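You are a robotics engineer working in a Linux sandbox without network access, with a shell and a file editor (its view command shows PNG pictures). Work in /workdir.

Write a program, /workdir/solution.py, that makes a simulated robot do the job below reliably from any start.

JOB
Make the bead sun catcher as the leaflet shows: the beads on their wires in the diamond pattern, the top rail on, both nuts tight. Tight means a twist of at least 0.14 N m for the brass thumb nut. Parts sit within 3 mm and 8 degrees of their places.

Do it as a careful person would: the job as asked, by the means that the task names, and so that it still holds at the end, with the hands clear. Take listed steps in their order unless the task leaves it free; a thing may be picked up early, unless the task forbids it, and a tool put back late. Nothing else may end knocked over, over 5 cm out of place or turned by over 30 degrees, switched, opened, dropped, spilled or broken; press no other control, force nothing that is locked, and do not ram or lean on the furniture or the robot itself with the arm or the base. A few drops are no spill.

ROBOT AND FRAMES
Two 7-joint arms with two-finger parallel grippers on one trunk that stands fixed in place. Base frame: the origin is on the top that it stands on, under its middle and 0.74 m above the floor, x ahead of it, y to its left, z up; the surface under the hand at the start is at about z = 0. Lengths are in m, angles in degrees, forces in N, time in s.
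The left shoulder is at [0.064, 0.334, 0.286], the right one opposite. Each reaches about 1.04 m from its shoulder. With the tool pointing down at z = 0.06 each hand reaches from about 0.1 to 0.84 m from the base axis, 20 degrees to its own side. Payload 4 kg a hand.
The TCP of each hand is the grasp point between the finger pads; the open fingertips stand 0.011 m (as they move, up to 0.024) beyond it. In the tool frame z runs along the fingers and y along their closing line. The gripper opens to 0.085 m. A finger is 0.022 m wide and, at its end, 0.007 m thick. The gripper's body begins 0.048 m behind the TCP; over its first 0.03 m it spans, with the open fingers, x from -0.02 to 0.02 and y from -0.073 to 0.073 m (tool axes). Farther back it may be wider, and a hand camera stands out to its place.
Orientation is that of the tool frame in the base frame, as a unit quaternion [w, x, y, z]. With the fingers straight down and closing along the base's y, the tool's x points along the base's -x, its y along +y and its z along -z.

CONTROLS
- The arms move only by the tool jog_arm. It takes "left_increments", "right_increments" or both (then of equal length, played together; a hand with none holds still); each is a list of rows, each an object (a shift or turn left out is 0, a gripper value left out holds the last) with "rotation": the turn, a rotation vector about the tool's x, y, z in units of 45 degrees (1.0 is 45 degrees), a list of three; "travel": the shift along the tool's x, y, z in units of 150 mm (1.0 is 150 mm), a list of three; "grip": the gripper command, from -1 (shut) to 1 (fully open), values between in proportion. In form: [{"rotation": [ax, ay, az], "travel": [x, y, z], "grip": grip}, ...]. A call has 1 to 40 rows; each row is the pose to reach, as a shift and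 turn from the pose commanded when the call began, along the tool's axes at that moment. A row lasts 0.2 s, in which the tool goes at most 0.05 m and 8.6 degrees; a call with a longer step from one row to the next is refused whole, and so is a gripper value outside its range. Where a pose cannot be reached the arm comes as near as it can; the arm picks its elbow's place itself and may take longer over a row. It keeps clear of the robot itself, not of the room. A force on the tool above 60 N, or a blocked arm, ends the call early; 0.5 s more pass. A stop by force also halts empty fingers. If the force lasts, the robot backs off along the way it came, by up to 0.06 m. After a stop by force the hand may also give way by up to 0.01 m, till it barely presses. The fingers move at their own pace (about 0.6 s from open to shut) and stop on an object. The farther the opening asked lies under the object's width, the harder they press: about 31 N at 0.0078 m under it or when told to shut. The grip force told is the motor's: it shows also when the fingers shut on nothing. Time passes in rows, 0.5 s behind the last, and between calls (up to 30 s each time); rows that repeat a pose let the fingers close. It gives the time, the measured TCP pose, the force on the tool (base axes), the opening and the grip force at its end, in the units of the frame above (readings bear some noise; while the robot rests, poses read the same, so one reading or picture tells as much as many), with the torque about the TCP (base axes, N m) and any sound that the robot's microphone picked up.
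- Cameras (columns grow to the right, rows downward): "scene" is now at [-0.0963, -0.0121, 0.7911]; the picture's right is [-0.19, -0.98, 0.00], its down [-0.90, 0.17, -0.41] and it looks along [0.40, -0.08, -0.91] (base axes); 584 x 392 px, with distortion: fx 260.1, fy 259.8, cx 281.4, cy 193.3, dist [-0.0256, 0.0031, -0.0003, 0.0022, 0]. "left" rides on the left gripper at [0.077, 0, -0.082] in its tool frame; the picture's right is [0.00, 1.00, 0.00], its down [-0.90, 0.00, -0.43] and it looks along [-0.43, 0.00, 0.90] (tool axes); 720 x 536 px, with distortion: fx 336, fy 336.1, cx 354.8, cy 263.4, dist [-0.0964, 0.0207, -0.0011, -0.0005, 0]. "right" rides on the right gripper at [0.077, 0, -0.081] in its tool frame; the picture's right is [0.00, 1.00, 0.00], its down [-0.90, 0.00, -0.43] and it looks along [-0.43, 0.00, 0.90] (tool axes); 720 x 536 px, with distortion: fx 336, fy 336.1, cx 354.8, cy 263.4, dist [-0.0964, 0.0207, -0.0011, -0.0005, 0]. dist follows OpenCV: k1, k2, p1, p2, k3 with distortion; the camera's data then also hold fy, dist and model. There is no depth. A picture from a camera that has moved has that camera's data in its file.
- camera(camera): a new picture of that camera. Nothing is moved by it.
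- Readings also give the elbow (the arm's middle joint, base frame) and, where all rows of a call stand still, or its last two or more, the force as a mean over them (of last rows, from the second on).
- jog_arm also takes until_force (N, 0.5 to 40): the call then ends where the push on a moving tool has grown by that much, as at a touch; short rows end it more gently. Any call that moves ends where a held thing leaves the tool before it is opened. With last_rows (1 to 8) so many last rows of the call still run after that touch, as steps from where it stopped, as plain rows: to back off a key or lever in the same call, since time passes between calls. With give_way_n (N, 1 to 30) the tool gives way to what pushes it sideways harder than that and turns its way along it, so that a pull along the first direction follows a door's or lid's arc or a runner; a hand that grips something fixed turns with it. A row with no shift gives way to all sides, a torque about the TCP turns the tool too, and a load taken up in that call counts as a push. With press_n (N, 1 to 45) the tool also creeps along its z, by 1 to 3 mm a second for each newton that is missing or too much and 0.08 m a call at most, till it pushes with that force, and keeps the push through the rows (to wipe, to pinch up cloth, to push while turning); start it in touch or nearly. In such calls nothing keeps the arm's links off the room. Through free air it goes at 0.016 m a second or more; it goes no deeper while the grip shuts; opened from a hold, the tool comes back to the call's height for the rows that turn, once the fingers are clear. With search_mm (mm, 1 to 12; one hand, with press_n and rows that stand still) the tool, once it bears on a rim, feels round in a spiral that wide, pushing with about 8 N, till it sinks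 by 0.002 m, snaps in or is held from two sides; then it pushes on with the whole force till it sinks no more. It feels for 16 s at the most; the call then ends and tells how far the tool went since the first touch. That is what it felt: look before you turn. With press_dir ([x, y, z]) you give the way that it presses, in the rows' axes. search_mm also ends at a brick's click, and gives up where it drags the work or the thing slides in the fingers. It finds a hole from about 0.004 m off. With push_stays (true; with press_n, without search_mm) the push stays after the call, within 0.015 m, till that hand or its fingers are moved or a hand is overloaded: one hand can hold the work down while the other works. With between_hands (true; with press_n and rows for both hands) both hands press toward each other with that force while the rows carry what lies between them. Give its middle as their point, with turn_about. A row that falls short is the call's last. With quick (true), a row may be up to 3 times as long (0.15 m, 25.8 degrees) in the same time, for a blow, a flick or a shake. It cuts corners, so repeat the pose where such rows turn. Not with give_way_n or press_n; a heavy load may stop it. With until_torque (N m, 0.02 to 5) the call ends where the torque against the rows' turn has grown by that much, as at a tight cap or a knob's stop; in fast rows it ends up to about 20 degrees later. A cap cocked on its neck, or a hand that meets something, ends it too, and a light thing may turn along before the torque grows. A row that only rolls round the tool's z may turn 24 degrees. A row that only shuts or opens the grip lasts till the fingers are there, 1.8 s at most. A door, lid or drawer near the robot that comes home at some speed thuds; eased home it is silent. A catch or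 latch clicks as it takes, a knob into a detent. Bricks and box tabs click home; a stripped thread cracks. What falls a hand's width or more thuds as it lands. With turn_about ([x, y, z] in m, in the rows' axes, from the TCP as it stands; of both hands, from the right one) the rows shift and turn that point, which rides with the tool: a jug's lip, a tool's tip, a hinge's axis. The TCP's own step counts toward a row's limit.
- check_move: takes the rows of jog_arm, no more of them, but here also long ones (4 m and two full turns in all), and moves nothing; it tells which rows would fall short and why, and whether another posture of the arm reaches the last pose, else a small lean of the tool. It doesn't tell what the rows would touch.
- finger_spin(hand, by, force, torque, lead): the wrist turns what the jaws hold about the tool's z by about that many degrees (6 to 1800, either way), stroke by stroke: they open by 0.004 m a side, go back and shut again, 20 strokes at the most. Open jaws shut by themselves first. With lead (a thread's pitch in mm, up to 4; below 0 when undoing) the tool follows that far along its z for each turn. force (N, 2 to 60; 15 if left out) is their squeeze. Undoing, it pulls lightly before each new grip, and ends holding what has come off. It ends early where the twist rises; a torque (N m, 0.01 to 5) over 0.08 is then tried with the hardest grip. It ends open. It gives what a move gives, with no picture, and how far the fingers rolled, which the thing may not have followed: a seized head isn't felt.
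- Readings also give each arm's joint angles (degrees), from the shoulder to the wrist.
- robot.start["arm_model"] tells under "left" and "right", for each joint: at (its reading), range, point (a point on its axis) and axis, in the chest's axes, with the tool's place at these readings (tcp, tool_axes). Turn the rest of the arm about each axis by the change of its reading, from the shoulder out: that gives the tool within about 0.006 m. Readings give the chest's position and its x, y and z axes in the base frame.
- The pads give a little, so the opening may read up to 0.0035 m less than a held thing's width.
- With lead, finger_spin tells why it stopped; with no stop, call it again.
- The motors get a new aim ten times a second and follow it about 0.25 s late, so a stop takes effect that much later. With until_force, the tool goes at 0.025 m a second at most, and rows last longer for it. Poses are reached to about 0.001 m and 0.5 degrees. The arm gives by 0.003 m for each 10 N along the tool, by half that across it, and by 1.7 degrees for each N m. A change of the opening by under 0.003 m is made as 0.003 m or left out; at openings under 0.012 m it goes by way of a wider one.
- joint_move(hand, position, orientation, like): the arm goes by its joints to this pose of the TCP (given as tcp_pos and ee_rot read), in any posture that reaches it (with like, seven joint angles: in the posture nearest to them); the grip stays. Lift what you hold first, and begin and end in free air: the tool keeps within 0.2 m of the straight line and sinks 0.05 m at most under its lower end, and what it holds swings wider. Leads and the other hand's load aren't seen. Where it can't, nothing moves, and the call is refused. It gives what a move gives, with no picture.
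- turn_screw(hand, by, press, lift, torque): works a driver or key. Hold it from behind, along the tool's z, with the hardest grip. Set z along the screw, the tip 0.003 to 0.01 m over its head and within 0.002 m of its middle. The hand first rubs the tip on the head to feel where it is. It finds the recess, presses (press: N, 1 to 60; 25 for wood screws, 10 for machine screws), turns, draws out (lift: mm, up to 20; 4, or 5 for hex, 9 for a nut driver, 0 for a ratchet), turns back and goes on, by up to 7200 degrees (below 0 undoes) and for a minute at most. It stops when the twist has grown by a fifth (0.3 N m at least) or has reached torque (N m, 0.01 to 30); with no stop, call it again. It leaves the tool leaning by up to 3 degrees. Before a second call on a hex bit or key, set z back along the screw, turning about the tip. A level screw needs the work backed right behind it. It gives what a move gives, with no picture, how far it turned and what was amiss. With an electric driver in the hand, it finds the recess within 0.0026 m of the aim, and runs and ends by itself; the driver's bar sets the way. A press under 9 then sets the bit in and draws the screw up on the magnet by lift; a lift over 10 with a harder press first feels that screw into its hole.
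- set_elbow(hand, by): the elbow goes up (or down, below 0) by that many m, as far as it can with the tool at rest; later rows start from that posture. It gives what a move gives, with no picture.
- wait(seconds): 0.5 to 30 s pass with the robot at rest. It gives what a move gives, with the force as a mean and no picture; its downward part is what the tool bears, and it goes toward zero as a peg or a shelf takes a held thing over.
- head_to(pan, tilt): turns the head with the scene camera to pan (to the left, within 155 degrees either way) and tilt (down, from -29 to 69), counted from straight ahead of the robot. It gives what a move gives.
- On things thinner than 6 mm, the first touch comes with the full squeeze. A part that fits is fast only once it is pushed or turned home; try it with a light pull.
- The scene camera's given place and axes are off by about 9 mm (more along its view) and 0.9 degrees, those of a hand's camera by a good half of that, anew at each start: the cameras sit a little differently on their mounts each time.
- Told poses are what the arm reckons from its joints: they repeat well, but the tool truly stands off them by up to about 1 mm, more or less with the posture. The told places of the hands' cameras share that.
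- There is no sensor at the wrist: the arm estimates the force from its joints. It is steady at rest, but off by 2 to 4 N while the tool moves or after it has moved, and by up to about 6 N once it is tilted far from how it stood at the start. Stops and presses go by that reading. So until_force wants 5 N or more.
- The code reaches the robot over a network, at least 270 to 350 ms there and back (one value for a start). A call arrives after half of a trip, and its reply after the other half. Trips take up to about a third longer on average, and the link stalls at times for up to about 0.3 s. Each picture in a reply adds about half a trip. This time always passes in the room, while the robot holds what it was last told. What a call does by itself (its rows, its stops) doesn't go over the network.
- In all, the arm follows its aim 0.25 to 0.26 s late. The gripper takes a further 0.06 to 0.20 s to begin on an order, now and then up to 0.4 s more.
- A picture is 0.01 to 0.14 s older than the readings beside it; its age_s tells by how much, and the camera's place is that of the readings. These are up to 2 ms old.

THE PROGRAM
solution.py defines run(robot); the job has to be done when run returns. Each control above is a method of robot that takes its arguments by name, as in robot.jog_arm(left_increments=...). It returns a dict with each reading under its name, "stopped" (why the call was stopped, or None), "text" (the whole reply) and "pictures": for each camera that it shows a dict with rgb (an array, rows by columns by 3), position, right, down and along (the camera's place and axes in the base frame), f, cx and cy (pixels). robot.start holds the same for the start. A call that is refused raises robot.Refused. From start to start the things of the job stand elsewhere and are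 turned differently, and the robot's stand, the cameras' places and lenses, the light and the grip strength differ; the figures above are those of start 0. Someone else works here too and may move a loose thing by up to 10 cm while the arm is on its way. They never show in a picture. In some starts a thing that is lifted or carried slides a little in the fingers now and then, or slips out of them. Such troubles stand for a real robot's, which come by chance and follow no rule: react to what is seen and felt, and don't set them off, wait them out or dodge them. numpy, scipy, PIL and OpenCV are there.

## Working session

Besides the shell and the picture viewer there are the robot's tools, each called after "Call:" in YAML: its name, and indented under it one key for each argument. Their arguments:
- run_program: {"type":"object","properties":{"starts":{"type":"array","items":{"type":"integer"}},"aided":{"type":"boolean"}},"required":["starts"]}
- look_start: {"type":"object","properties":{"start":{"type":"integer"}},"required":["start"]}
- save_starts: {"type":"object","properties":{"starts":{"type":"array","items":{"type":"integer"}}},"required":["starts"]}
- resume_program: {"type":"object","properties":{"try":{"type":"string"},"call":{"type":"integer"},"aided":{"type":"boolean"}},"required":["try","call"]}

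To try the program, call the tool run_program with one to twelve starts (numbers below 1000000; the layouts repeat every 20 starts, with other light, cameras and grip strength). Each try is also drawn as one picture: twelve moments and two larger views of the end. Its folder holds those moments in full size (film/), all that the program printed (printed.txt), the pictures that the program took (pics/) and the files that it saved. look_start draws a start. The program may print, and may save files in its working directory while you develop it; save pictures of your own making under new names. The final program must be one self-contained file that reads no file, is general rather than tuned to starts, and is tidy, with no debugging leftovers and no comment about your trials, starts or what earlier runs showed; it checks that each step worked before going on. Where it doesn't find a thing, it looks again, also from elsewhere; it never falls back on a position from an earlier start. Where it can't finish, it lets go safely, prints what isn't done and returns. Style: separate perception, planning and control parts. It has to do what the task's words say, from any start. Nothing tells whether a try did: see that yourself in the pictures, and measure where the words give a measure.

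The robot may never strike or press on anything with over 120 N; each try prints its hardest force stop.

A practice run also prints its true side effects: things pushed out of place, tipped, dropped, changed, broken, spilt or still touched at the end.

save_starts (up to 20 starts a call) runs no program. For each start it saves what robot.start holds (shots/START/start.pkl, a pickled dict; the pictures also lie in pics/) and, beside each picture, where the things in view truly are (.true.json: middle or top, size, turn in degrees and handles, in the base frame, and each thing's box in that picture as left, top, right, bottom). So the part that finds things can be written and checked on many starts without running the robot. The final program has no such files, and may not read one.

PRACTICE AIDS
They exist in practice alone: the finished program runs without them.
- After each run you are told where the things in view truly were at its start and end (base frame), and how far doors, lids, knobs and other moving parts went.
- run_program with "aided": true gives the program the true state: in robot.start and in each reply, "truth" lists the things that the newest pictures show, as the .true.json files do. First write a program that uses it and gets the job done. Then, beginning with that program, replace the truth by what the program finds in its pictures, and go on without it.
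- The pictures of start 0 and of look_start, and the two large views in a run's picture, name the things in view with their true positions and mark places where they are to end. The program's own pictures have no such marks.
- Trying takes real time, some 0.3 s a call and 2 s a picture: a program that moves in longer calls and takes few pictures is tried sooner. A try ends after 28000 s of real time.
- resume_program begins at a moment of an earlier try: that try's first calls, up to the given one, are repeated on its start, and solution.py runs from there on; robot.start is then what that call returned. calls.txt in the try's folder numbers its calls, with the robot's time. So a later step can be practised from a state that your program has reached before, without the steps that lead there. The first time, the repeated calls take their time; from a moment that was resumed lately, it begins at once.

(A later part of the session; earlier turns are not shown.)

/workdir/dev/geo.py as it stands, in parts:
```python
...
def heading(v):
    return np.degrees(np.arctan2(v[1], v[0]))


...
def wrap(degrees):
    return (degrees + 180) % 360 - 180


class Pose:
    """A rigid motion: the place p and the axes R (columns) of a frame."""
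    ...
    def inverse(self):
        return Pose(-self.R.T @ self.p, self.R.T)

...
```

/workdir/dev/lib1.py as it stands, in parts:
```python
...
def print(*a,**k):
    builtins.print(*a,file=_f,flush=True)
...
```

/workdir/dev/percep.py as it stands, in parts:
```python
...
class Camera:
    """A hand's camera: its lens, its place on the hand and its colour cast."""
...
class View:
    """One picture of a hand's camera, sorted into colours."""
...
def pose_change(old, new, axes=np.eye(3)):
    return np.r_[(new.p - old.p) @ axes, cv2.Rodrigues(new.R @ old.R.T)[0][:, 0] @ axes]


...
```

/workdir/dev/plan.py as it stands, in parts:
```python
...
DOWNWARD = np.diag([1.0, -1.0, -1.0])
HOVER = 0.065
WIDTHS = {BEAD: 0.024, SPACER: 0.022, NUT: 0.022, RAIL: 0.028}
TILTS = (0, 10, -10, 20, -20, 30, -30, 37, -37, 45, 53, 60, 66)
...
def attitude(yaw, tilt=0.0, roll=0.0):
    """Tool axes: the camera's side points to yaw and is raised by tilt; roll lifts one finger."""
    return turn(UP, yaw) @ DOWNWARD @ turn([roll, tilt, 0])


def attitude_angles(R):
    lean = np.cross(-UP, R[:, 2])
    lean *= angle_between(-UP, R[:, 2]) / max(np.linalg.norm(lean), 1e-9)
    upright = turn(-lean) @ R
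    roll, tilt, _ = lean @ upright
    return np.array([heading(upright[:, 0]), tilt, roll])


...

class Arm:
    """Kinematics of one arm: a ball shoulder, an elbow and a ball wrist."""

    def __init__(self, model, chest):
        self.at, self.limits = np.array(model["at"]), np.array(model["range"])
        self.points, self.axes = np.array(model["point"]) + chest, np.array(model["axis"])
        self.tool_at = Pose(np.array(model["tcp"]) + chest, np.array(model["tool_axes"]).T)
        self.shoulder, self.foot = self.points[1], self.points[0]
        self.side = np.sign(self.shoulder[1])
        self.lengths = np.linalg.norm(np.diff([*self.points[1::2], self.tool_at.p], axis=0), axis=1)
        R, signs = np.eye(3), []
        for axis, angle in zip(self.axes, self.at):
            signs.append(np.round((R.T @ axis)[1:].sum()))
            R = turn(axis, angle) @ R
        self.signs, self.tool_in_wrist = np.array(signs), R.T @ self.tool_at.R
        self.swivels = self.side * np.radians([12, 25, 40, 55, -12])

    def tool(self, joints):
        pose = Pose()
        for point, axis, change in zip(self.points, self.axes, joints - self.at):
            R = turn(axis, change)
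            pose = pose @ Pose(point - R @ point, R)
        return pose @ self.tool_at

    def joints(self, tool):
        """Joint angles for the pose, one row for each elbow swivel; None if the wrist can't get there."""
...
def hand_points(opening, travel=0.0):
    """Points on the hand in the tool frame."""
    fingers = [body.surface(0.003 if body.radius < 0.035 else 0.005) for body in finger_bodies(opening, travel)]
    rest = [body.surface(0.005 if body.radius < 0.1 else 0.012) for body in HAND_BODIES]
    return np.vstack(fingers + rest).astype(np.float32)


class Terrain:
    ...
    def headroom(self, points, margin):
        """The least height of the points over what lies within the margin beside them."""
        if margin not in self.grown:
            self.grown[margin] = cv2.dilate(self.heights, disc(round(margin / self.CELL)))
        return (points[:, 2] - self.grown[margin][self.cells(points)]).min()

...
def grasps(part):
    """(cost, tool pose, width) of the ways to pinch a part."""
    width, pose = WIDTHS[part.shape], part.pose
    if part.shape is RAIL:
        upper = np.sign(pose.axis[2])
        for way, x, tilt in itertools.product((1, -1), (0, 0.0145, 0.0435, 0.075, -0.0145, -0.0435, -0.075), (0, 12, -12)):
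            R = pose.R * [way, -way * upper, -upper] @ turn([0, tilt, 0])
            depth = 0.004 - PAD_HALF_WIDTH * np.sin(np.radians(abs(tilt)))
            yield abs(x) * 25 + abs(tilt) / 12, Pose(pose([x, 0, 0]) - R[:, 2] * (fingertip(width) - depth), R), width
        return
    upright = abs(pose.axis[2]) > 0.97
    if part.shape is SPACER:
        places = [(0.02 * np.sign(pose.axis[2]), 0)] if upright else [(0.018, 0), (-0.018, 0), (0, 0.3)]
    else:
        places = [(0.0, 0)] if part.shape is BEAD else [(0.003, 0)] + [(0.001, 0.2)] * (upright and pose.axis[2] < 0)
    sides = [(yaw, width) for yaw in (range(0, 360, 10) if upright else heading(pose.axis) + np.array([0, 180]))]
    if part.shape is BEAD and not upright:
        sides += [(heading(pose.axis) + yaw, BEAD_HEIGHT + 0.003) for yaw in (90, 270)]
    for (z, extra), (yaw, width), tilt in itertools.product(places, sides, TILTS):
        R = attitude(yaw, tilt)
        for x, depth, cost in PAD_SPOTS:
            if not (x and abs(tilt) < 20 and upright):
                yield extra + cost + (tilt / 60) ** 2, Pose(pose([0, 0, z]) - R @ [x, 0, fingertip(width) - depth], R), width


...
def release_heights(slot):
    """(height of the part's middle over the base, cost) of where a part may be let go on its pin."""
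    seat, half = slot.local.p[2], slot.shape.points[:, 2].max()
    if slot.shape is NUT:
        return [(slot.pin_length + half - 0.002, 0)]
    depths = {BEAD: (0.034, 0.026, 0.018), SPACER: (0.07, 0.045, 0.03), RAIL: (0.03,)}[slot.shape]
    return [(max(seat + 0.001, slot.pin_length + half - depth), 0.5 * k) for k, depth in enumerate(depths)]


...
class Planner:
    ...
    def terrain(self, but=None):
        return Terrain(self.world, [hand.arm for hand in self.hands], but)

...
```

```bash
cd /workdir; cat dev/detect.py dev/lib1.py dev/data.py dev/prep.py dev/devlog.py
```

```text
from percep import *  # dev

# ======================================================================================
# Perception: finding things
# ======================================================================================

BEAD_COLOURS = ("red", "blue", "white", "yellow", "green", "orange")
ON_GROUND = dict(shift=(0.02, 0.02, 0.0004), tilt=(0.2, 0.2, 0.2))


def fill_holes(mask, largest):
    count, labels, stats, _ = cv2.connectedComponentsWithStats(1 - mask, connectivity=4)
    return mask | (stats[:, cv2.CC_STAT_AREA] < largest)[labels]


def patches(view, tone):
    return fill_holes(cv2.morphologyEx(view.masks[tone], cv2.MORPH_CLOSE, disc(4 if tone == "brown" else 1)), 900)


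def spots(view, mask, least, most):
    """Pixels at the middle of the mask's patches that are between two radii (m) thick."""
    depth = cv2.GaussianBlur(cv2.distanceTransform(mask, cv2.DIST_L2, 5), (0, 0), 1.0)
    rows, columns = np.nonzero((depth >= cv2.dilate(depth, disc(5))) & (depth > 2.5))
    if not len(rows):
        return []
    uv, thick = np.c_[columns, rows].astype(float), depth[rows, columns] + 0.5
    ground = view.ground(0.018, uv)
    radius = thick / view.scale(ground)
    good = in_work_area(ground) & (radius > least) & (radius < most)
    kept = []
    for k in sorted(np.flatnonzero(good), key=lambda k: -thick[k]):
        if all(np.linalg.norm(uv[k] - uv[j]) > 1.3 * thick[j] for j in kept):
            kept.append(k)
    return list(uv[kept])


def fill(part, view, others=()):
    """The shares of the part's outline that are in view, and of that, that show the part's colour."""
    points = part.pose(part.shape.skin[::max(1, len(part.shape.skin) // 150)] * 0.75)
    seen = view.sees(points, [other for other in others if other is not part])
    if not seen.any():
        return 0.0, 0.0
    return seen.mean(), sample(view.masks[part.tone], view.project(points[seen]), cv2.INTER_NEAREST).mean()


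def bead_sightings(view):
    """(colour, pixel of the middle) of the beads that plainly stand upright in the view."""
    sightings = []
    for colour in BEAD_COLOURS:
        for uv in spots(view, patches(view, Part(BEAD, colour, None).tone), 0.006, 0.016):
            bead = Part(BEAD, colour, Pose(view.ground(0.018, uv[None])[0]))
            bead = fit(bead, [view], (0.02, 0.02, 0.01), (1, 1, 1), reach=6)
            shown, coloured = fill(bead, view)
            if bead.score > 0.55 and shown > 0.95 and coloured > 0.6:
                sightings.append((colour, view.project(bead.pose.p)))
    return sightings


def calibrate(views):
    """Find how the cameras sit on the hands, from beads that show in several views."""
    cameras = list({id(view.camera): view.camera for view in views}.values())
    seen = [(k, colour, uv) for k, view in enumerate(views) for colour, uv in bead_sightings(view)]
    view_of = np.array([k for k, _, _ in seen])
    colours = np.array([colour for _, colour, _ in seen])
    rays = np.array([unit(views[k].camera.directions(uv[None])[0]) for k, _, uv in seen])

    def sight_lines(x):
        for camera, error in zip(cameras, x.reshape(-1, 6)):
            camera.mount = CAMERA_MOUNT @ Pose(error[:3] * 0.005, turn(error[3:], 0.5))
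        poses = [view.pose for view in views]
        eyes, turns = np.array([pose.p for pose in poses]), np.array([pose.R for pose in poses])
        return eyes[view_of], np.einsum("nij,nj->ni", turns[view_of], rays)

    def on_level(eyes, ways, z):
        return (eyes + ways * ((z - eyes[:, 2]) / ways[:, 2])[:, None])[:, :2]

    levels = (BEAD_HEIGHT / 2, MAT_TOP + BEAD_HEIGHT / 2)
    first, second = np.nonzero((colours[:, None] == colours) & (view_of[:, None] < view_of))

    def gaps(x):
        eyes, ways = sight_lines(x)
        places = np.array([on_level(eyes, ways, z) for z in levels])
        return places[:, first] - places[:, second]

    x = np.zeros(6 * len(cameras))
    for gate in (0.03, 0.018, 0.01, 0.005, 0.003):
        sizes = np.linalg.norm(gaps(x), axis=2)
        pairs = np.flatnonzero(sizes.min(0) < gate)
        floor = sizes.argmin(0)[pairs] if gate < 0.015 else np.ones(len(pairs), int)
        x = least_squares(lambda x: np.r_[gaps(x)[floor, pairs].ravel() / (gate / 3), x], x, loss="soft_l1").x
    sizes = np.linalg.norm(gaps(x), axis=2).min(0)
    return sizes[sizes < 0.003]


CELL = 0.002
GRID = np.stack(np.meshgrid(np.arange(*WORK_AREA[0], CELL), np.arange(*WORK_AREA[1], CELL), indexing="ij"), -1)


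def from_above(views, z, layer, others=()):
    """A layer of each view laid on the level z of the work area; NaN where the view doesn't show it."""
    points = np.dstack([GRID, np.full(GRID.shape[:2], z)])
    maps = []
    for view in views:
        clear = view.clear_of(others)
        uv = view.project(points)
        steep = unit(view.pose.p - points)[..., 2] > 0.55
        seen = view.inside(uv) & steep & (sample(clear, uv, cv2.INTER_NEAREST) > 0)
        maps.append(np.where(seen, sample(layer(view).astype(np.float32), uv), np.nan))
    return np.array(maps)


def mean_seen(maps):
    return np.nansum(maps, 0) / np.maximum(np.isfinite(maps).sum(0), 1)


def rectangles(evidence, pattern, extent, yaws, count=1):
    """The best places (score, pose) of a pattern(along, across) in a map, apart from each other."""
    steps = np.arange(-round(extent / CELL), round(extent / CELL) + 1) * CELL
    offsets = np.stack(np.meshgrid(steps, steps, indexing="ij"), -1)
    scores = []
    for yaw in yaws:
        kernel = pattern(offsets @ level(yaw)[:2], offsets @ level(yaw + 90)[:2]).astype(np.float32)
        scores.append(cv2.filter2D(evidence.astype(np.float32), -1, kernel / kernel.clip(0).sum(),
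                                   borderType=cv2.BORDER_CONSTANT))
    best, turned = np.max(scores, 0), np.argmax(scores, 0)
    found = []
    for _ in range(count):
        cell = np.unravel_index(best.argmax(), best.shape)
        found.append((best[cell], Pose(np.r_[GRID[cell], 0], turn(UP, yaws[turned[cell]]))))
        best[np.linalg.norm(GRID - GRID[cell], axis=2) < 0.04] = -1
    return found


def plank(shape):
    """The pattern of a shape's first body: wood inside, none around."""
    length, width = shape.bodies[0].points.max(0)[:2]

    def pattern(a, b):
        within = (np.abs(a) < length) & (np.abs(b) < width)
        return within - 1.0 * (~within & (np.abs(a) < length + 0.03) & (np.abs(b) < width + 0.012))
    return pattern


def wood_map(views, z, others):
    return mean_seen(2 * from_above(views, z, lambda view: view.masks["wood"], others) - 1)


def find_mat(views):
    """The mat, by its thin pale border."""
    length, width = MAT.bodies[0].points.max(0)[:2] - 0.001
    ridges = mean_seen(from_above(
        views, MAT_TOP, lambda view: np.clip(cv2.morphologyEx(view.light, cv2.MORPH_TOPHAT, disc(3)) / 0.3, 0, 1)))
    border = lambda a, b: np.exp(-0.5 * (np.maximum(np.abs(a) - length, np.abs(b) - width) / 0.0025) ** 2)
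    (score, pose), = rectangles(ridges, border, 0.35, np.arange(80, 100.1, 0.5))
    return Part(MAT, "plain", pose.shifted(MAT_TOP * UP), score)


def find_base(views, others=()):
    top = MAT_TOP + BASE_HEIGHT
    (_, pose), = rectangles(wood_map(views, top, others), plank(BASE), 0.16, np.arange(0, 180, 3))
    base = Part(BASE, "wood", pose.shifted(top * UP))
    base = fit(base, views, (0.02, 0.02, 0.0005), (0.1, 0.1, 5), others, reach=12)
    return fit(base, views, (0.02, 0.02, 0.002), (1, 1, 5), others)


def find_rail(views, mat, others):
    rails = []
    for top in (RAIL_HEIGHT, MAT_TOP + 0.007 + RAIL_HEIGHT):
        for score, pose in rectangles(wood_map(views, top, others), plank(RAIL), 0.15, np.arange(0, 180, 3), 3):
            if score > 0.2 and belongs_here(mat, pose.p):
                rail = Part(RAIL, "wood", pose.shifted((top - RAIL_HEIGHT / 2) * UP))
                rail = fit(rail, views, (0.02, 0.02, 0.01), (2, 6, 6), others, reach=12, axes=pose.R)
                rails.append(fit(rail, views, (0.02, 0.02, 0.01), (6, 6, 6), others, reach=6))
    return [rail for rail in best_first(rails)[:1] if rail.score > 0.5]


def find_leaflet(views, mat):
    """The leaflet, by the pale margin along its foot beyond the mat."""
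    shade = mean_seen(from_above(views, 0.0, lambda view: np.log(view.light + 0.05)))
    past = -mat.pose.inverse()(np.dstack([GRID, np.zeros(GRID.shape[:2])]))[..., 1] - MAT.points[:, 1].max()
    evidence = np.clip(shade - np.median(shade[(past > 0.005) & (past < 0.02)]), -0.1, 0.35) * (past > 0.005)
    length = LEAFLET.points[:, 0].max()
    margin = lambda a, b: (np.abs(a) < length + 0.02) * (np.abs(b) < 0.012) * np.where((b < 0) & (np.abs(a) < length), 1, -1)
    (score, pose), = rectangles(evidence, margin, 0.25, np.arange(70, 110.1, 1))
    return Part(LEAFLET, "white", pose, score)


def floor_at(mat, points):
    local = mat.pose.inverse()(points)
    return np.where((np.abs(local[..., :2]) < MAT.points.max(0)[:2]).all(-1), MAT_TOP, 0.0)


def belongs_here(mat, point):
    """Whether a place is near enough to the mat for a part of this kit."""
    return (np.abs(mat.pose.inverse()(point)[:2]) < MAT.points.max(0)[:2] + 0.19).all()


def resting_ways(shape):
    """(axis, height of the middle) of the ways in which a small part can rest on a level top."""
    if shape is BEAD:
        return [(UP, BEAD_HEIGHT / 2)] + [(level(yaw), 0.012) for yaw in range(0, 180, 30)]
    lying = [(level(yaw) + rise * UP, height) for yaw in range(0, 360, 40) for rise, height in ((0, 0.011), (0.55, 0.01))]
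    return [(UP, NUT_HEIGHT / 2), (-UP, NUT_HEIGHT / 2)] + lying


def settle(part, views, others, reach, rise=0.004):
    """Fit a part that rests on something; rise is how unsure its height is."""
    if abs(part.pose.axis[2]) > 0.96 and part.shape is not RAIL:
        upright = along(part.pose.p, np.sign(part.pose.axis[2]) * UP)
        return fit(part.at(upright), views, (0.02, 0.02, rise), (0.3, 0.3, 0.01), others, reach)
    return fit(part, views, (0.02, 0.02, rise), (6, 6, 6), others, reach)


def best_first(parts):
    return sorted(parts, key=lambda part: -part.score)


def small_part_guesses(view, mat, colour, uv, others):
    """The beads or nuts that a round patch might be, each fitted to the view."""
    def at_pixel(uv, height):
        return view.ground(floor_at(mat, view.ground(0.018, uv[None])[0]) + height, uv[None])[0]

    middles = [at_pixel(uv, BEAD_HEIGHT / 2)] + [at_pixel(uv, BEAD_HEIGHT) - BEAD_HEIGHT / 2 * UP] * (colour == "white")
    reach = int(np.clip(0.003 * view.scale(middles[0]), 4, 9))
    round_one = best_first(settle(Part(BEAD, colour, Pose(p)), [view], others, reach, 0.002) for p in middles)[0]
    if round_one.score < 0.2:
        return []
    kinds = [(BEAD, colour, view.project(round_one.pose.p))] + [(NUT, "gold", uv)] * (colour == "yellow")
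    return [settle(Part(shape, paint, along(at_pixel(pixel, height), axis)), [view], others, reach, 0.002)
            for shape, paint, pixel in kinds for axis, height in resting_ways(shape)]


def spacer_guesses(view, mat, pixels, others):
    """The standing, leaning or lying spacers that a long patch might be, each fitted to the view."""
    flat = view.ground(0.011, pixels)
    way = np.linalg.svd(flat - flat.mean(0), full_matrices=False)[2][0]
    order = np.argsort(flat @ way)
    if np.ptp(flat @ way) > 0.25:
        return []
    poses = []
    for end, inward in ((order[:len(order) // 6 + 1], way), (order[-len(order) // 6:], -way)):
        floor = floor_at(mat, flat[end].mean(0))
        foot = view.ground(floor + 0.008, pixels[end]).mean(0) - 0.004 * inward
        to_eye = view.pose.p - foot
        upward = unit(to_eye - (to_eye @ inward) * inward)
        for rise in np.radians([0, 25, 50, 75]):
            axis = np.cos(rise) * inward + np.sin(rise) * upward
            poses.append(along(foot + SPACER_HEIGHT / 2 * axis, axis))
        poses.append(along(view.ground(floor + 0.004, pixels[end]).mean(0) + (SPACER_HEIGHT / 2 - 0.004) * UP, UP))
    rough = best_first(settle(Part(SPACER, "brown", pose), [view], others, 12) for pose in poses)
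    return [settle(spacer, [view], others, 5) for spacer in rough[:6]]


def agreement(part, views, others):
    """How much of the part's colour shows where it should (1 is enough), and in how many views it should."""
    shares = np.array([fill(part, view, others) for view in views])
    weights = shares[:, 0] * (shares[:, 0] > 0.5)
    enough = 0.22 if part.colour == "white" else 0.5
    return weights @ shares[:, 1] / max(weights.sum(), 1e-6) / enough, weights.sum()


def discover(views, mat, known):
    """The beads, spacers and nuts in the views that aren't among the known parts."""
    found = []

    def consider(guesses):
        guesses = best_first(part for part in guesses if part.score > 0.25)
        guesses = best_first(part for shape in (BEAD, SPACER, NUT) for part in [g for g in guesses if g.shape is shape][:3])
        if len(views) > 1:
            guesses = [settle(part, views, known + found, 9) if part.shape is SPACER else part for part in guesses]
            guesses = best_first(settle(part, views, known + found, 5) for part in guesses)
        for part in guesses[:1]:
            part.info = agreement(part, views, known + found)  # dev
            apart = all(np.linalg.norm(part.pose.p - other.pose.p) > 0.015 for other in known + found)
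            if (part.score > (0.36 if part.shape is SPACER else 0.42) and apart and belongs_here(mat, part.pose.p)
                    and agreement(part, views, known + found)[0] > 1):
                found.append(part)

    for colour in ("red", "blue", "green", "orange", "yellow", "brown", "white"):
        for view in views:
            mask = patches(view, "gold" if colour == "yellow" else colour) & view.clear_of(known + found)
            if colour == "brown":
                mask = cv2.morphologyEx(mask, cv2.MORPH_OPEN, disc(3))
                labels = cv2.connectedComponents(mask)[1]
                for label in {labels[int(v), int(u)] for u, v in spots(view, mask, 0.005, 0.016)}:
                    consider(spacer_guesses(view, mat, np.argwhere(labels == label)[::3, ::-1].astype(float), known + found))
            else:
                for uv in spots(view, mask, 0.0045, 0.016):
                    if belongs_here(mat, view.ground(0.018, uv[None])[0]):
                        consider(small_part_guesses(view, mat, colour, uv, known + found))
    return found


def refine_mounts(views, parts):
    """Adjust the cameras' mounts and the parts' places together, on all their edges."""
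    cameras = list({id(view.camera): view.camera for view in views}.values())
    mounts = [camera.mount for camera in cameras]
    for wide in (5, 3, 2):
        sigmas = [np.r_[[0.003] * 3, np.radians([0.4] * 3)]] * len(cameras)
        sigmas += [np.r_[[0.0002] * 3, np.radians([0.04] * 3)]] * len(views)
        gone = [pose_change(mount, camera.mount, mount.R) for mount, camera in zip(mounts, cameras)] + [np.zeros(6)] * len(views)
        for part in parts:
            flat = standing_pose(part)
            sigmas.append(np.r_[0.02, 0.02, 0.0002, np.radians([0.1, 0.1, 1])] if flat else np.r_[[0.01] * 3, [0.05] * 3])
            gone.append(pose_change(flat or part.pose, part.pose))
        evidence = []
        for (k, view), (j, part) in itertools.product(enumerate(views), enumerate(parts)):
            edges = edge_evidence(part, view, [other for other in parts if other is not part], wide)
            if edges:
                where, likely, own = edges
                pulls, twists = own[:, :3], own[:, 3:] + np.cross(part.pose.p - view.pose.p, own[:, :3])
                jacobian = np.zeros((len(own), len(sigmas), 6), np.float32)
                jacobian[:, cameras.index(view.camera)] = -np.c_[pulls @ view.pose.R, twists @ view.pose.R]
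                jacobian[:, len(cameras) + k] = jacobian[:, cameras.index(view.camera)]
                jacobian[:, len(cameras) + len(views) + j] = own
                evidence.append((where, likely * 0.2, jacobian.reshape(len(own), -1)))
        steps = snap_to_edges(evidence, np.diag(np.concatenate(sigmas) ** -2), np.concatenate(gone), wide)[0].reshape(-1, 6)
        for camera, step in zip(cameras, steps):
            camera.mount = camera.mount @ Pose(step[:3], turn(np.degrees(step[3:])))
        for part, step in zip(parts, steps[-len(parts):]):
            part.pose = stepped(part.pose, step)


def standing_pose(part):
    """The pose of a part that stands level on the table or the mat; None if it doesn't."""
    foot = (part.shape.points @ part.pose.R.T)[:, 2].min() + part.pose.p[2]
    floor = MAT_TOP if foot > MAT_TOP / 2 else 0.0
    up = np.sign(part.pose.axis[2]) * UP
    if part.shape is RAIL or angle_between(part.pose.axis, up) > 2 or abs(foot - floor) > 0.004:
        return None
    R = turn(np.degrees(np.cross(part.pose.axis, up))) @ part.pose.R
    return Pose(np.r_[part.pose.p[:2], floor - (part.shape.points @ R.T)[:, 2].min()], R)


def find_clutter(views, mat, known):
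    """Cells of the table beside the mat that hold something foreign."""
    coloured = lambda view: 1 - view.masks["plain"]
    cells = mean_seen(from_above(views, 0.01, coloured, known)) > 0.6
    beside = np.abs(mat.pose.inverse()(np.dstack([GRID, np.zeros(GRID.shape[:2])]))[..., 0]) > MAT.points[:, 0].max() + 0.08
    return GRID[cv2.morphologyEx((cells & beside).astype(np.uint8), cv2.MORPH_OPEN, disc(2)) > 0]
import sys; sys.path.insert(0,'/workdir/dev')
from lib0 import *
from kin0 import Kin
import builtins
_f=open('log.txt','a')
def print(*a,**k):
    builtins.print(*a,file=_f,flush=True)
class D:
    """poses as (x,y,z,yaw,tilt), yaw unwrapped"""
    def __init__(s,robot):
        s.r=robot; s.last=robot.start; s.log=[]; s.cur={}
        s.k={h:Kin(robot.start['arm_model'][h],np.array(robot.start['chest position'])) for h in('left','right')}
        for h in s.k:
            s.cur[h]=np.r_[s.last[h+'_tcp_pos'],180,0]
        s.R0={h:q2R(s.last[h+'_ee_rot']) for h in s.k}
    def rows(s,h,t,n,grip=None):
        c=s.cur[h]; R0=s.R0.get(h,None)
        if R0 is None: R0=ori(*c[3:])
        out=[]
        for k in range(1,n+1):
            u=c+(t-c)*k/n
            out.append({'travel':(R0.T@(u[:3]-c[:3])/0.15).tolist(),'rotation':(Rot.from_matrix(R0.T@ori(*u[3:])).as_rotvec(degrees=True)/45).tolist()})
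            if grip is not None: out[-1]['grip']=grip
        return out
    def go(s,hold=1,step=0.045,grip=None,**kw):
        T={h:np.array(kw.pop(h),float) for h in('left','right') if h in kw}
        n=max(int(max(1,np.ceil(np.linalg.norm(t[:3]-s.cur[h][:3])/step),np.ceil(np.linalg.norm(t[3:]-s.cur[h][3:])/8.3))) for h,t in T.items())
        a={}
        for h,t in T.items():
            r=s.rows(h,t,n,grip); a[h+'_increments']=r+[r[-1]]*hold
        t0=time.time(); s.last=s.r.jog_arm(**a,**kw)
        for h,t in T.items():
            s.cur[h]=t; s.R0.pop(h,None); s.show(h,t0)
            if s.last['stopped']: s.cur[h]=np.r_[s.last[h+'_tcp_pos'],t[3:]]
        return s.last
    def show(s,h,t0):
        t=s.cur[h]; L=s.last
        print(h,t.round(4).tolist(),'err',np.round((L[h+'_tcp_pos']-t[:3])*1000,1),round(np.degrees(Rot.from_matrix(ori(*t[3:]).T@q2R(L[h+'_ee_rot'])).magnitude()),2),'stop',L['stopped'],'J',L[h+'_joint angles'],'F',L[h+'_wrist_force'],'op',L[h+'_opening'],L[h+'_gripper_force'],'clk',L['clock'],'rt %.1f'%(time.time()-t0),flush=True)
        extra=[l for l in L['text'].split('\n') if not l.startswith(('clock','left_','right_','chest','head')) and 'joints allow' not in l]
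        if extra: print('   ',extra)
    def jm(s,h,t):
        t=np.array(t,float); R=ori(*t[3:]); q,e=s.k[h].ik(t[:3],R,10 if h=='left' else -10); t0=time.time()
        s.last=s.r.joint_move(hand=h,position=t[:3].tolist(),orientation=R2q(R),like=q[0].tolist())
        s.cur[h]=t; s.R0.pop(h,None); print('jm like',q[0].round(0)); s.show(h,t0)
    def pic(s,c,tag=''):
        r=s.r.camera(camera=c); s.log.append(dict(cam=c,tag=tag,pic=r['pictures'][c],truth=r.get('truth'),read={k:v for k,v in s.last.items() if k not in('pictures','truth')})); return r
    def home(s):
        s.go(left=[0.42,0.22,0.30,180,0],right=[0.42,-0.22,0.30,180,0])
        for h,g in(('left',1),('right',-1)):
            try: s.jm(h,[0.42,g*0.22,0.28,-g*90,0])
            except s.r.Refused as e: print('REFUSED',h,e); raise
import pickle,sys,time
sys.path.insert(0,'/workdir/dev'); sys.path.insert(0,'/workdir')
from percep import *
from lib0 import q2R
from mont import mont
np.set_printoptions(suppress=True,linewidth=200,precision=4)
def load(s,usecam=False):
    L=pickle.load(open(f'/workdir/data/s{s}.pkl','rb')) if isinstance(s,int) else pickle.load(open(s,'rb'))
    cams={};views=[];truth=[]
    for l in L:
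        if l['cam']=='scene': continue
        h=l['cam'];p=l['pic'];S=l['read']
        if h not in cams: cams[h]=Camera(p)
        tool=Pose(S[h+'_tcp_pos'],q2R(S[h+'_ee_rot']))
        if usecam: tool=Pose(p['position'],Rotation.from_matrix(np.stack([p['right'],p['down'],p['along']],1)).as_matrix())@CAMERA_MOUNT.inverse()
        v=View(cams[h],p['rgb'],tool,S[h+'_opening']); v.rgb=p['rgb']; v.hand=h; v.tag=l['tag']; views.append(v)
        for t in l['truth'] or []:
            if not any(t['name']==u['name'] and np.linalg.norm(np.subtract(t['centre'],u['centre']))<0.005 for u in truth): truth.append(t)
    return cams,views,truth
COL={'red':(0,0,255),'orange':(0,128,255),'gold':(0,255,255),'green':(0,255,0),'blue':(255,0,0),'wood':(140,180,220),'brown':(128,0,128),'white':(255,255,255)}
def maskpic(v):
    o=(v.rgb[...,::-1]*0.35).astype(np.uint8)
    for k in('wood','brown','white','gold','orange','red','green','blue'): o[v.masks[k]>0]=COL[k]
    f=v.clear_of(())>0; o[~f]=(v.rgb[...,::-1][~f]*0.7+40)
    return o
def draw(v,parts,scale=1,others=()):
    o=cv2.resize(v.rgb[...,::-1].copy(),None,fx=scale,fy=scale,interpolation=cv2.INTER_CUBIC)
    for p in parts:
        pts,n,k=contour(p,v,[q for q in others if q is not p])
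        for (u,w),kk in zip((v.project(pts)+0.5)*scale-0.5,k): cv2.circle(o,(int(round(u)),int(round(w))),0 if scale<3 else 1,[(0,255,0),(255,255,0),(255,0,255)][kk],-1)
    return o
def crop(v,parts,at,r=40,scale=4,others=()):
    u,w=v.project(np.asarray(at)).round().astype(int); o=draw(v,parts,scale,others); R=r*scale
    o=cv2.copyMakeBorder(o,R,R,R,R,cv2.BORDER_CONSTANT); u=int(np.clip(u,0,719))*scale; w=int(np.clip(w,0,535))*scale
    return o[w:w+2*R,u:u+2*R]
from data import *
from detect import *
import os
def cal(s):
    cams,views,truth=load(s); f=f'/workdir/data/cal{s}.pkl'
    if os.path.exists(f):
        for h,(p,R) in pickle.load(open(f,'rb')).items(): cams[h].mount=Pose(p,R)
    else:
        calibrate(views); pickle.dump({h:(c.mount.p,c.mount.R) for h,c in cams.items()},open(f,'wb'))
    return cams,views,truth
def up(m,k=255): return np.clip(m[::-1,::-1]*k,0,255).astype(np.uint8)
import numpy as np, os, time
_f=None; clock=[0.0]
def fmt(a):
    if isinstance(a,np.ndarray): return '['+' '.join(fmt(x) for x in a)+']'
    if isinstance(a,(tuple,list)): return '('+' '.join(fmt(x) for x in a)+')'
    if isinstance(a,(float,np.floating)): return ('%.4f'%a if abs(a)<1 else '%.1f'%a)
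    return str(a)
def note(*a):
    global _f
    if _f is None: _f=open('log.txt','a') if 'runs' in os.getcwd() else open('/tmp/devlog.txt','w')
    print('%.0f'%clock[0],*[fmt(x) for x in a],file=_f,flush=True)
```

```bash
cd /workdir; sed -i 's/\[(0.001, 0.2)\] \* (upright and pose.axis\[2\] < 0)/[(0.001, 0.2)] * bool(upright and pose.axis[2] < 0)/' dev/plan.py; export OMP_NUM_THREADS=1 OPENBLAS_NUM_THREADS=1; timeout 550 python dev/t_plan.py 'range(0,10)' > /tmp/a 2>&1 & timeout 550 python dev/t_plan.py 'range(10,20)' > /tmp/b 2>&1; wait; cat /tmp/a /tmp/b
```

```text
0 [17, 2, 2, 1] 52s/9 spacer(0.45,-0.09,65)r t10>-55 c4.4 | FAIL top rail [([0.088, -0.012, 0.006], (1.0))]
1 [17, 2, 2, 1] 57s/26 FAIL top rail [([0.157, -0.121, 0.005], (1.0))] | nut(0.48,-0.18,92)r t-20>60MAT c8.8
2 [16, 2, 3, 1] 50s/17 FAIL yellow bead of row 2, wire 3 [] | red(0.16,0.19,76)l t-30>46 c2.6 | red(0.49,0.11,85)r t53>-42 c3.4
3 [17, 2, 2, 1] 61s/18 red(0.16,0.16,93)l t45>-42 c3.5 | nut(0.41,0.36,180)l t60>-30MAT c14.0 | nut(0.25,0.13,90)l t-37>53MAT c6.8
4 [17, 2, 2, 1] 73s/11 white(0.40,0.34,89)l t60>-29 c2.8 | white(0.49,0.29,90)l t30>-60 c4.9 | blue(0.17,0.32,91)l t45>-46 c3.5
5 [17, 2, 2, 1] 82s/17 yellow(0.50,-0.07,89)l t0>1MAT c10.2 | yellow(0.39,0.11,90)r t45>-45 c3.0 | red(0.41,0.24,88)l t60>-28 c2.7 | red(0.19,0.24,90)l t53>-37 c3.8 | spacer(0.50,0.11,63)r t60>-57 c4.7
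10 [17, 2, 2, 1] 49s/9 white(0.45,-0.22,105)r t60>-15 c2.6 | nut(0.27,0.29,0)r t0>-0 c2.3
11 [16, 2, 2, 1] 32s/4 FAIL red bead of row 3, wire 3 []
12 [17, 2, 2, 1] 36s/9 spacer(0.50,0.01,98)l t37>-61 c4.5
13 [17, 2, 2, 1] 43s/13 red(0.18,0.32,80)l t45>-35 c3.7 | spacer(0.50,-0.18,51)r t0>-51 c2.9
14 [17, 2, 2, 1] 22s/4 white(0.21,0.33,103)l t66>-37 c6.3
15 [17, 2, 2, 1] 71s/15 red(0.36,-0.23,76)r t45>-31 c2.6 | blue(0.51,0.31,88)l t-20>0MAT c11.4 | blue(0.39,0.30,88)l t-37>51 c3.4 | spacer(0.27,0.48,90)l t37>-53 c3.6 | nut(0.49,0.33,92)l t0>-2MAT c10.4 | nut(0.26,-0.14,90)r t-30>60MAT c7.2
16 [17, 2, 2, 1] 31s/6 blue(0.16,0.31,77)l t60>-17 c2.4 | spacer(0.17,0.41,89)l t53>-36 c3.0
17 [17, 2, 2, 1] 47s/10 blue(0.46,0.24,101)l t60>-41 c3.5 | spacer(0.51,-0.21,56)r t0>-56 c3.2
```

View /workdir/start0/pics/000_scene.png

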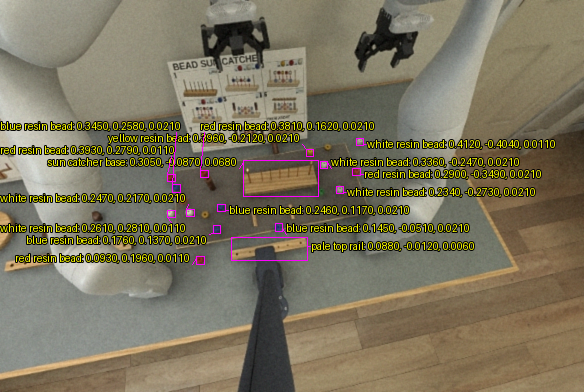

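```bash
cd /workdir; cat /tmp/a /tmp/b | tail -4 | cut -c1-300; cat > dev/ctrl.py <<'EOF'
from plan import *  # dev
import devlog  # dev

# ======================================================================================
# Control
# ======================================================================================


class Link:
    """The robot and its latest readings."""

    def __init__(self, robot):
        self.robot, self.readings = robot, robot.start

    def call(self, control, **arguments):
        reply = getattr(self.robot, control)(**arguments)
        if "left_tcp_pos" in reply:
            self.readings = reply
        devlog.call(control, arguments, reply)  # dev
        return reply

    def play(self, paths, opening=None, **guards):
        """Take each hand through its poses (paths of equal length); False if a stop ended that early."""
        done, length = 0, len(next(iter(paths.values())))
        while done < length:
            count = min(hand.rows_in_one_call(path[done:]) for hand, path in paths.items())
            rows = {f"{hand.name}_increments": hand.rows(path[done:done + count], opening) for hand, path in paths.items()}
            if self.call("jog_arm", **rows, **guards)["stopped"]:
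                return False
            done += count
        return True


class Hand:
    """One arm with its gripper and its camera."""

    def __init__(self, link, name):
        self.link, self.name = link, name
        self.arm = Arm(link.readings["arm_model"][name], np.array(link.readings["chest position"]))
        self.camera = Camera(link.readings["pictures"][name])
        self.parked = False

    def reading(self, what):
        return np.array(self.link.readings[f"{self.name}_{what}"])

    @property
    def pose(self):
        return Pose(self.reading("tcp_pos"), Rotation.from_quat(np.roll(self.reading("ee_rot"), -1)).as_matrix())

    @property
    def opening(self):
        return float(self.reading("opening"))

    def effort(self, joints):
        """What it costs to take this hand to the joint angles."""
        return 0.4 * self.parked + np.abs(joints - self.reading("joint angles")).max() / 300

    def look(self):
        picture = self.link.call("camera", camera=self.name)["pictures"][self.name]
        return View(self.camera, picture["rgb"], self.pose, self.opening)

    def rows(self, poses, opening=None):
        back = self.pose.inverse()
        grip = {} if opening is None else {"grip": float(np.clip(2 * opening / MAX_OPENING - 1, -1, 1))}
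        return [{"travel": (step.p / 0.15).tolist(), **grip,
                 "rotation": (Rotation.from_matrix(step.R).as_rotvec(degrees=True) / 45).tolist()}
                for step in (back @ pose for pose in poses)]

    def rows_in_one_call(self, poses):
        far = [np.degrees(np.linalg.norm(pose_change(self.pose, pose)[3:])) > 168 for pose in poses[:40]]
        return far.index(True) if any(far) else len(far)

    def can_follow(self, poses):
        """Whether the arm can take the poses, one after the other."""
        marks = poses[::-(len(poses) // 40 + 1)][::-1]
        try:
            reply = self.link.call("check_move", **{f"{self.name}_increments": self.rows(marks)})
        except self.link.robot.Refused:
            return False
        return f"{self.name} hand would fall short" not in reply

    def follow(self, poses, opening=None, **guards):
        return self.link.play({self: poses}, opening, **guards)

    def go(self, goal, opening=None, stride=STRIDE, **guards):
        """Go straight to the pose; False if a stop ended that early."""
        return self.follow(glide(self.pose, goal, stride=stride) + [goal], opening, **guards)

    def miss(self, goal):
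        """How far the tool is from the pose; a turn counts by what it does 0.1 m away."""
        change = pose_change(self.pose, goal)
        return max(np.linalg.norm(change[:3]), 0.1 * np.linalg.norm(change[3:]))

    def settle_at(self, goal, within):
        for _ in range(3):
            if self.miss(goal) > within:
                self.go(goal)
        return self.miss(goal) < max(2 * within, 0.0015)

    def grip(self, opening):
        self.link.call("jog_arm", **{f"{self.name}_increments": self.rows([self.pose], opening)})

    def holds(self, width):
        return width - 0.0065 < self.opening < width + 0.004

    def swing_to(self, goal):
        """Go to the pose by the joints, into an easy posture; False if that can't be done."""
        posture = self.arm.posture([goal])
        if not posture:
            return False
        try:
            self.link.call("joint_move", hand=self.name, position=goal.p.tolist(), like=posture[1].tolist(),
                           orientation=np.roll(Rotation.from_matrix(goal.R).as_quat(), 1).tolist())
        except self.link.robot.Refused:
            return False
        return True

    def travel(self, goal, terrain, load=None, opening=None, then=()):
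        """Go to the pose through free air, if the arm can also take the poses that are to follow it."""
        points = hand_points(round(max(self.opening, opening or 0), 3))[::3]
        points = points if load is None else np.vstack([points, load])
        for attempt in range(2):
            for path in routes(self.arm, self.pose, goal, terrain, points):
                if self.can_follow(path + list(then)):
                    self.parked = False
                    return self.follow(path + [goal], opening) and self.miss(goal) < 0.004
            if attempt or not self.change_posture(goal, terrain, points):
                return False

    def change_posture(self, goal, terrain, points):
        """Go up into free air and there take a posture that suits the pose."""
        high = self.arm.staging
        for R in (self.pose.R, attitude(attitude_angles(self.pose.R)[0]), high.R):
            for path in routes(self.arm, self.pose, Pose(high.p, R), terrain, points):
                if self.can_follow(path):
                    self.parked = False
                    return self.follow(path) and (self.swing_to(Pose(high.p, goal.R)) or self.swing_to(high))
        return False
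EOF
cat > dev/devlog.py <<'EOF'
import numpy as np, os, time, pickle
_f=None; clock=[0.0]; ncall=[0]; t0=time.time(); last={}
def fmt(a):
    if isinstance(a,np.ndarray): return '['+' '.join(fmt(x) for x in a)+']' if a.ndim else fmt(float(a))
    if isinstance(a,(tuple,list)): return '('+' '.join(fmt(x) for x in a)+')'
    if isinstance(a,(float,np.floating)): return ('%.4f'%a if abs(a)<1 else '%.1f'%a)
    return str(a)
def note(*a):
    global _f
    if _f is None: _f=open('log.txt','a') if 'runs' in os.getcwd() else open('/tmp/devlog.txt','w')
    print('%.0f'%clock[0],*[fmt(x) for x in a],file=_f,flush=True)
def call(control,args,reply):
    ncall[0]+=1
    if 'clock' in reply: clock[0]=reply['clock']
    if control=='camera':
        note(f'  #{ncall[0]} camera',args['camera'],'rt %.0f'%(time.time()-t0)); 
        p=reply['pictures'][args['camera']]
        if 'runs' in os.getcwd():
            import cv2
            os.makedirs('shots',exist_ok=True)
            pickle.dump(dict(cam=args['camera'],tag=ncall[0],pic={k:v for k,v in p.items() if k!='rgb'},jpg=cv2.imencode('.png',p['rgb'])[1],read=dict(last),truth=reply.get('truth')),open(f'shots/{ncall[0]}.pkl','wb'))
        return
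    extra=[l for l in reply['text'].split('\n') if not l.startswith(('clock','left_','right_','chest','head')) and 'joints allow' not in l and l.strip()]
    if control=='check_move':
        if 'every row' not in reply['text']: note(f'  #{ncall[0]} check',reply['text'][:330].replace('\n',' '))
        return
    last.update({k:v for k,v in reply.items() if k not in('pictures','truth')})
    hs=[h for h in('left','right') if h+'_increments' in args or args.get('hand')==h] or ['left','right']
    for h in hs:
        o={k:v for k,v in args.items() if not k.endswith('increments') and k not in('hand','like','orientation','position')}
        note(f'  #{ncall[0]}',control,h[0],len(args.get(h+'_increments',[])),o or '',np.array(reply[h+'_tcp_pos']),'J',[int(j) for j in reply[h+'_joint angles']],'F',[round(f) for f in reply[h+'_wrist_force']],'op',reply[h+'_opening'],round(float(reply[h+'_gripper_force'])),reply['stopped'] or '',' | '.join(extra)[:500])
EOF
python - <<'EOF'
import re
p='/workdir/dev/plan.py'; s=open(p).read()
s=s.replace('''HOVER = 0.065
''','''HOVER, STRIDE = 0.065, 0.044
''')
s=s.replace('''class Arm:
''','''def glide(start, end, spin=None, stride=STRIDE, count=0):
    """Poses from the start to the end, a row apart; spin is the change of yaw, by default the short way."""
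    angles = attitude_angles(start.R)
    change = attitude_angles(end.R) - angles
    change[0] = wrap(change[0]) if spin is None else spin
    count = max(count, 1 + int(max(np.linalg.norm(end.p - start.p) / stride, np.linalg.norm(change) / 7.6)))
    return [Pose(start.p + share * (end.p - start.p), attitude(*(angles + share * change)))
            for share in np.arange(1, count + 1) / count]


def routes(arm, start, goal, terrain, points):
    """Paths that take the points over all that stands on the table: up, across and down. The likeliest come first."""
    spin = arm.spin(start, goal)
    middle = np.r_[0.33, np.clip((start.p[1] + goal.p[1]) / 2, -0.2, 0.2), 0]
    for spin, stops in itertools.product((spin, spin - 360 * np.sign(spin)), ((start.p, goal.p), (middle, middle))):
        def across(height, stride):
            corners = [Pose([*p[:2], height], R) for p, R in zip((start.p, *stops, goal.p), (start.R, start.R, goal.R, goal.R))]
            legs = [glide(a, b, turning, stride) for a, b, turning in zip(corners, corners[1:], (0, spin, 0))]
            return corners[:1] + [pose for leg in legs for pose in leg]

        height = max(0.015 - min(terrain.headroom(pose(points), 0.012) for pose in across(0, 0.012)), start.p[2], goal.p[2])
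        if height < 0.36 and abs(spin) < 340:
            path = across(height, STRIDE)
            yield glide(start, path[0]) + path[1:] + glide(path[-1], goal)


class Arm:
''')
s=s.replace('''        self.swivels = self.side * np.radians([12, 25, 40, 55, -12])
''','''        self.swivels = self.side * np.radians([12, 25, 40, 55, -12])
        self.staging = Pose([0.42, 0.22 * self.side, 0.3], attitude(-90 * self.side))
        self.parking = Pose([0.34, 0.46 * self.side, 0.26], attitude(-45 * self.side))

    def spin(self, start, goal):
        """The change of yaw between two poses that doesn't turn the camera's side past the shoulder."""
        bearings = [heading(self.shoulder - pose.p + self.lengths[2] * pose.axis) for pose in (start, goal)]
        yaws = [(attitude_angles(pose.R)[0] - bearing) % 360 for pose, bearing in zip((start, goal), bearings)]
        return yaws[1] - yaws[0] + wrap(bearings[1] - bearings[0])
''')
s=s.replace('''    depths = {BEAD: (0.034, 0.026, 0.018), SPACER: (0.07, 0.045, 0.03), RAIL: (0.03,)}[slot.shape]
    return [(max(seat + 0.001, slot.pin_length + half - depth), 0.5 * k) for k, depth in enumerate(depths)]
''','''    highest = slot.pin_length + half - {BEAD: 0.018, SPACER: 0.03, RAIL: 0.02}[slot.shape]
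    return [(seat + fall, 20 * fall) for fall in np.arange(0.001, max(highest - seat, 0.002), 0.006)]
''')
open(p,'w').write(s)
EOF
```

```text
14 [17, 2, 2, 1] 22s/4 white(0.21,0.33,103)l t66>-37 c6.3
15 [17, 2, 2, 1] 71s/15 red(0.36,-0.23,76)r t45>-31 c2.6 | blue(0.51,0.31,88)l t-20>0MAT c11.4 | blue(0.39,0.30,88)l t-37>51 c3.4 | spacer(0.27,0.48,90)l t37>-53 c3.6 | nut(0.49,0.33,92)l t0>-2MAT c10.4 | nut(0.26,-0.14,90)r t-30>60MAT c7.2
16 [17, 2, 2, 1] 31s/6 blue(0.16,0.31,77)l t60>-17 c2.4 | spacer(0.17,0.41,89)l t53>-36 c3.0
17 [17, 2, 2, 1] 47s/10 blue(0.46,0.24,101)l t60>-41 c3.5 | spacer(0.51,-0.21,56)r t0>-56 c3.2
```

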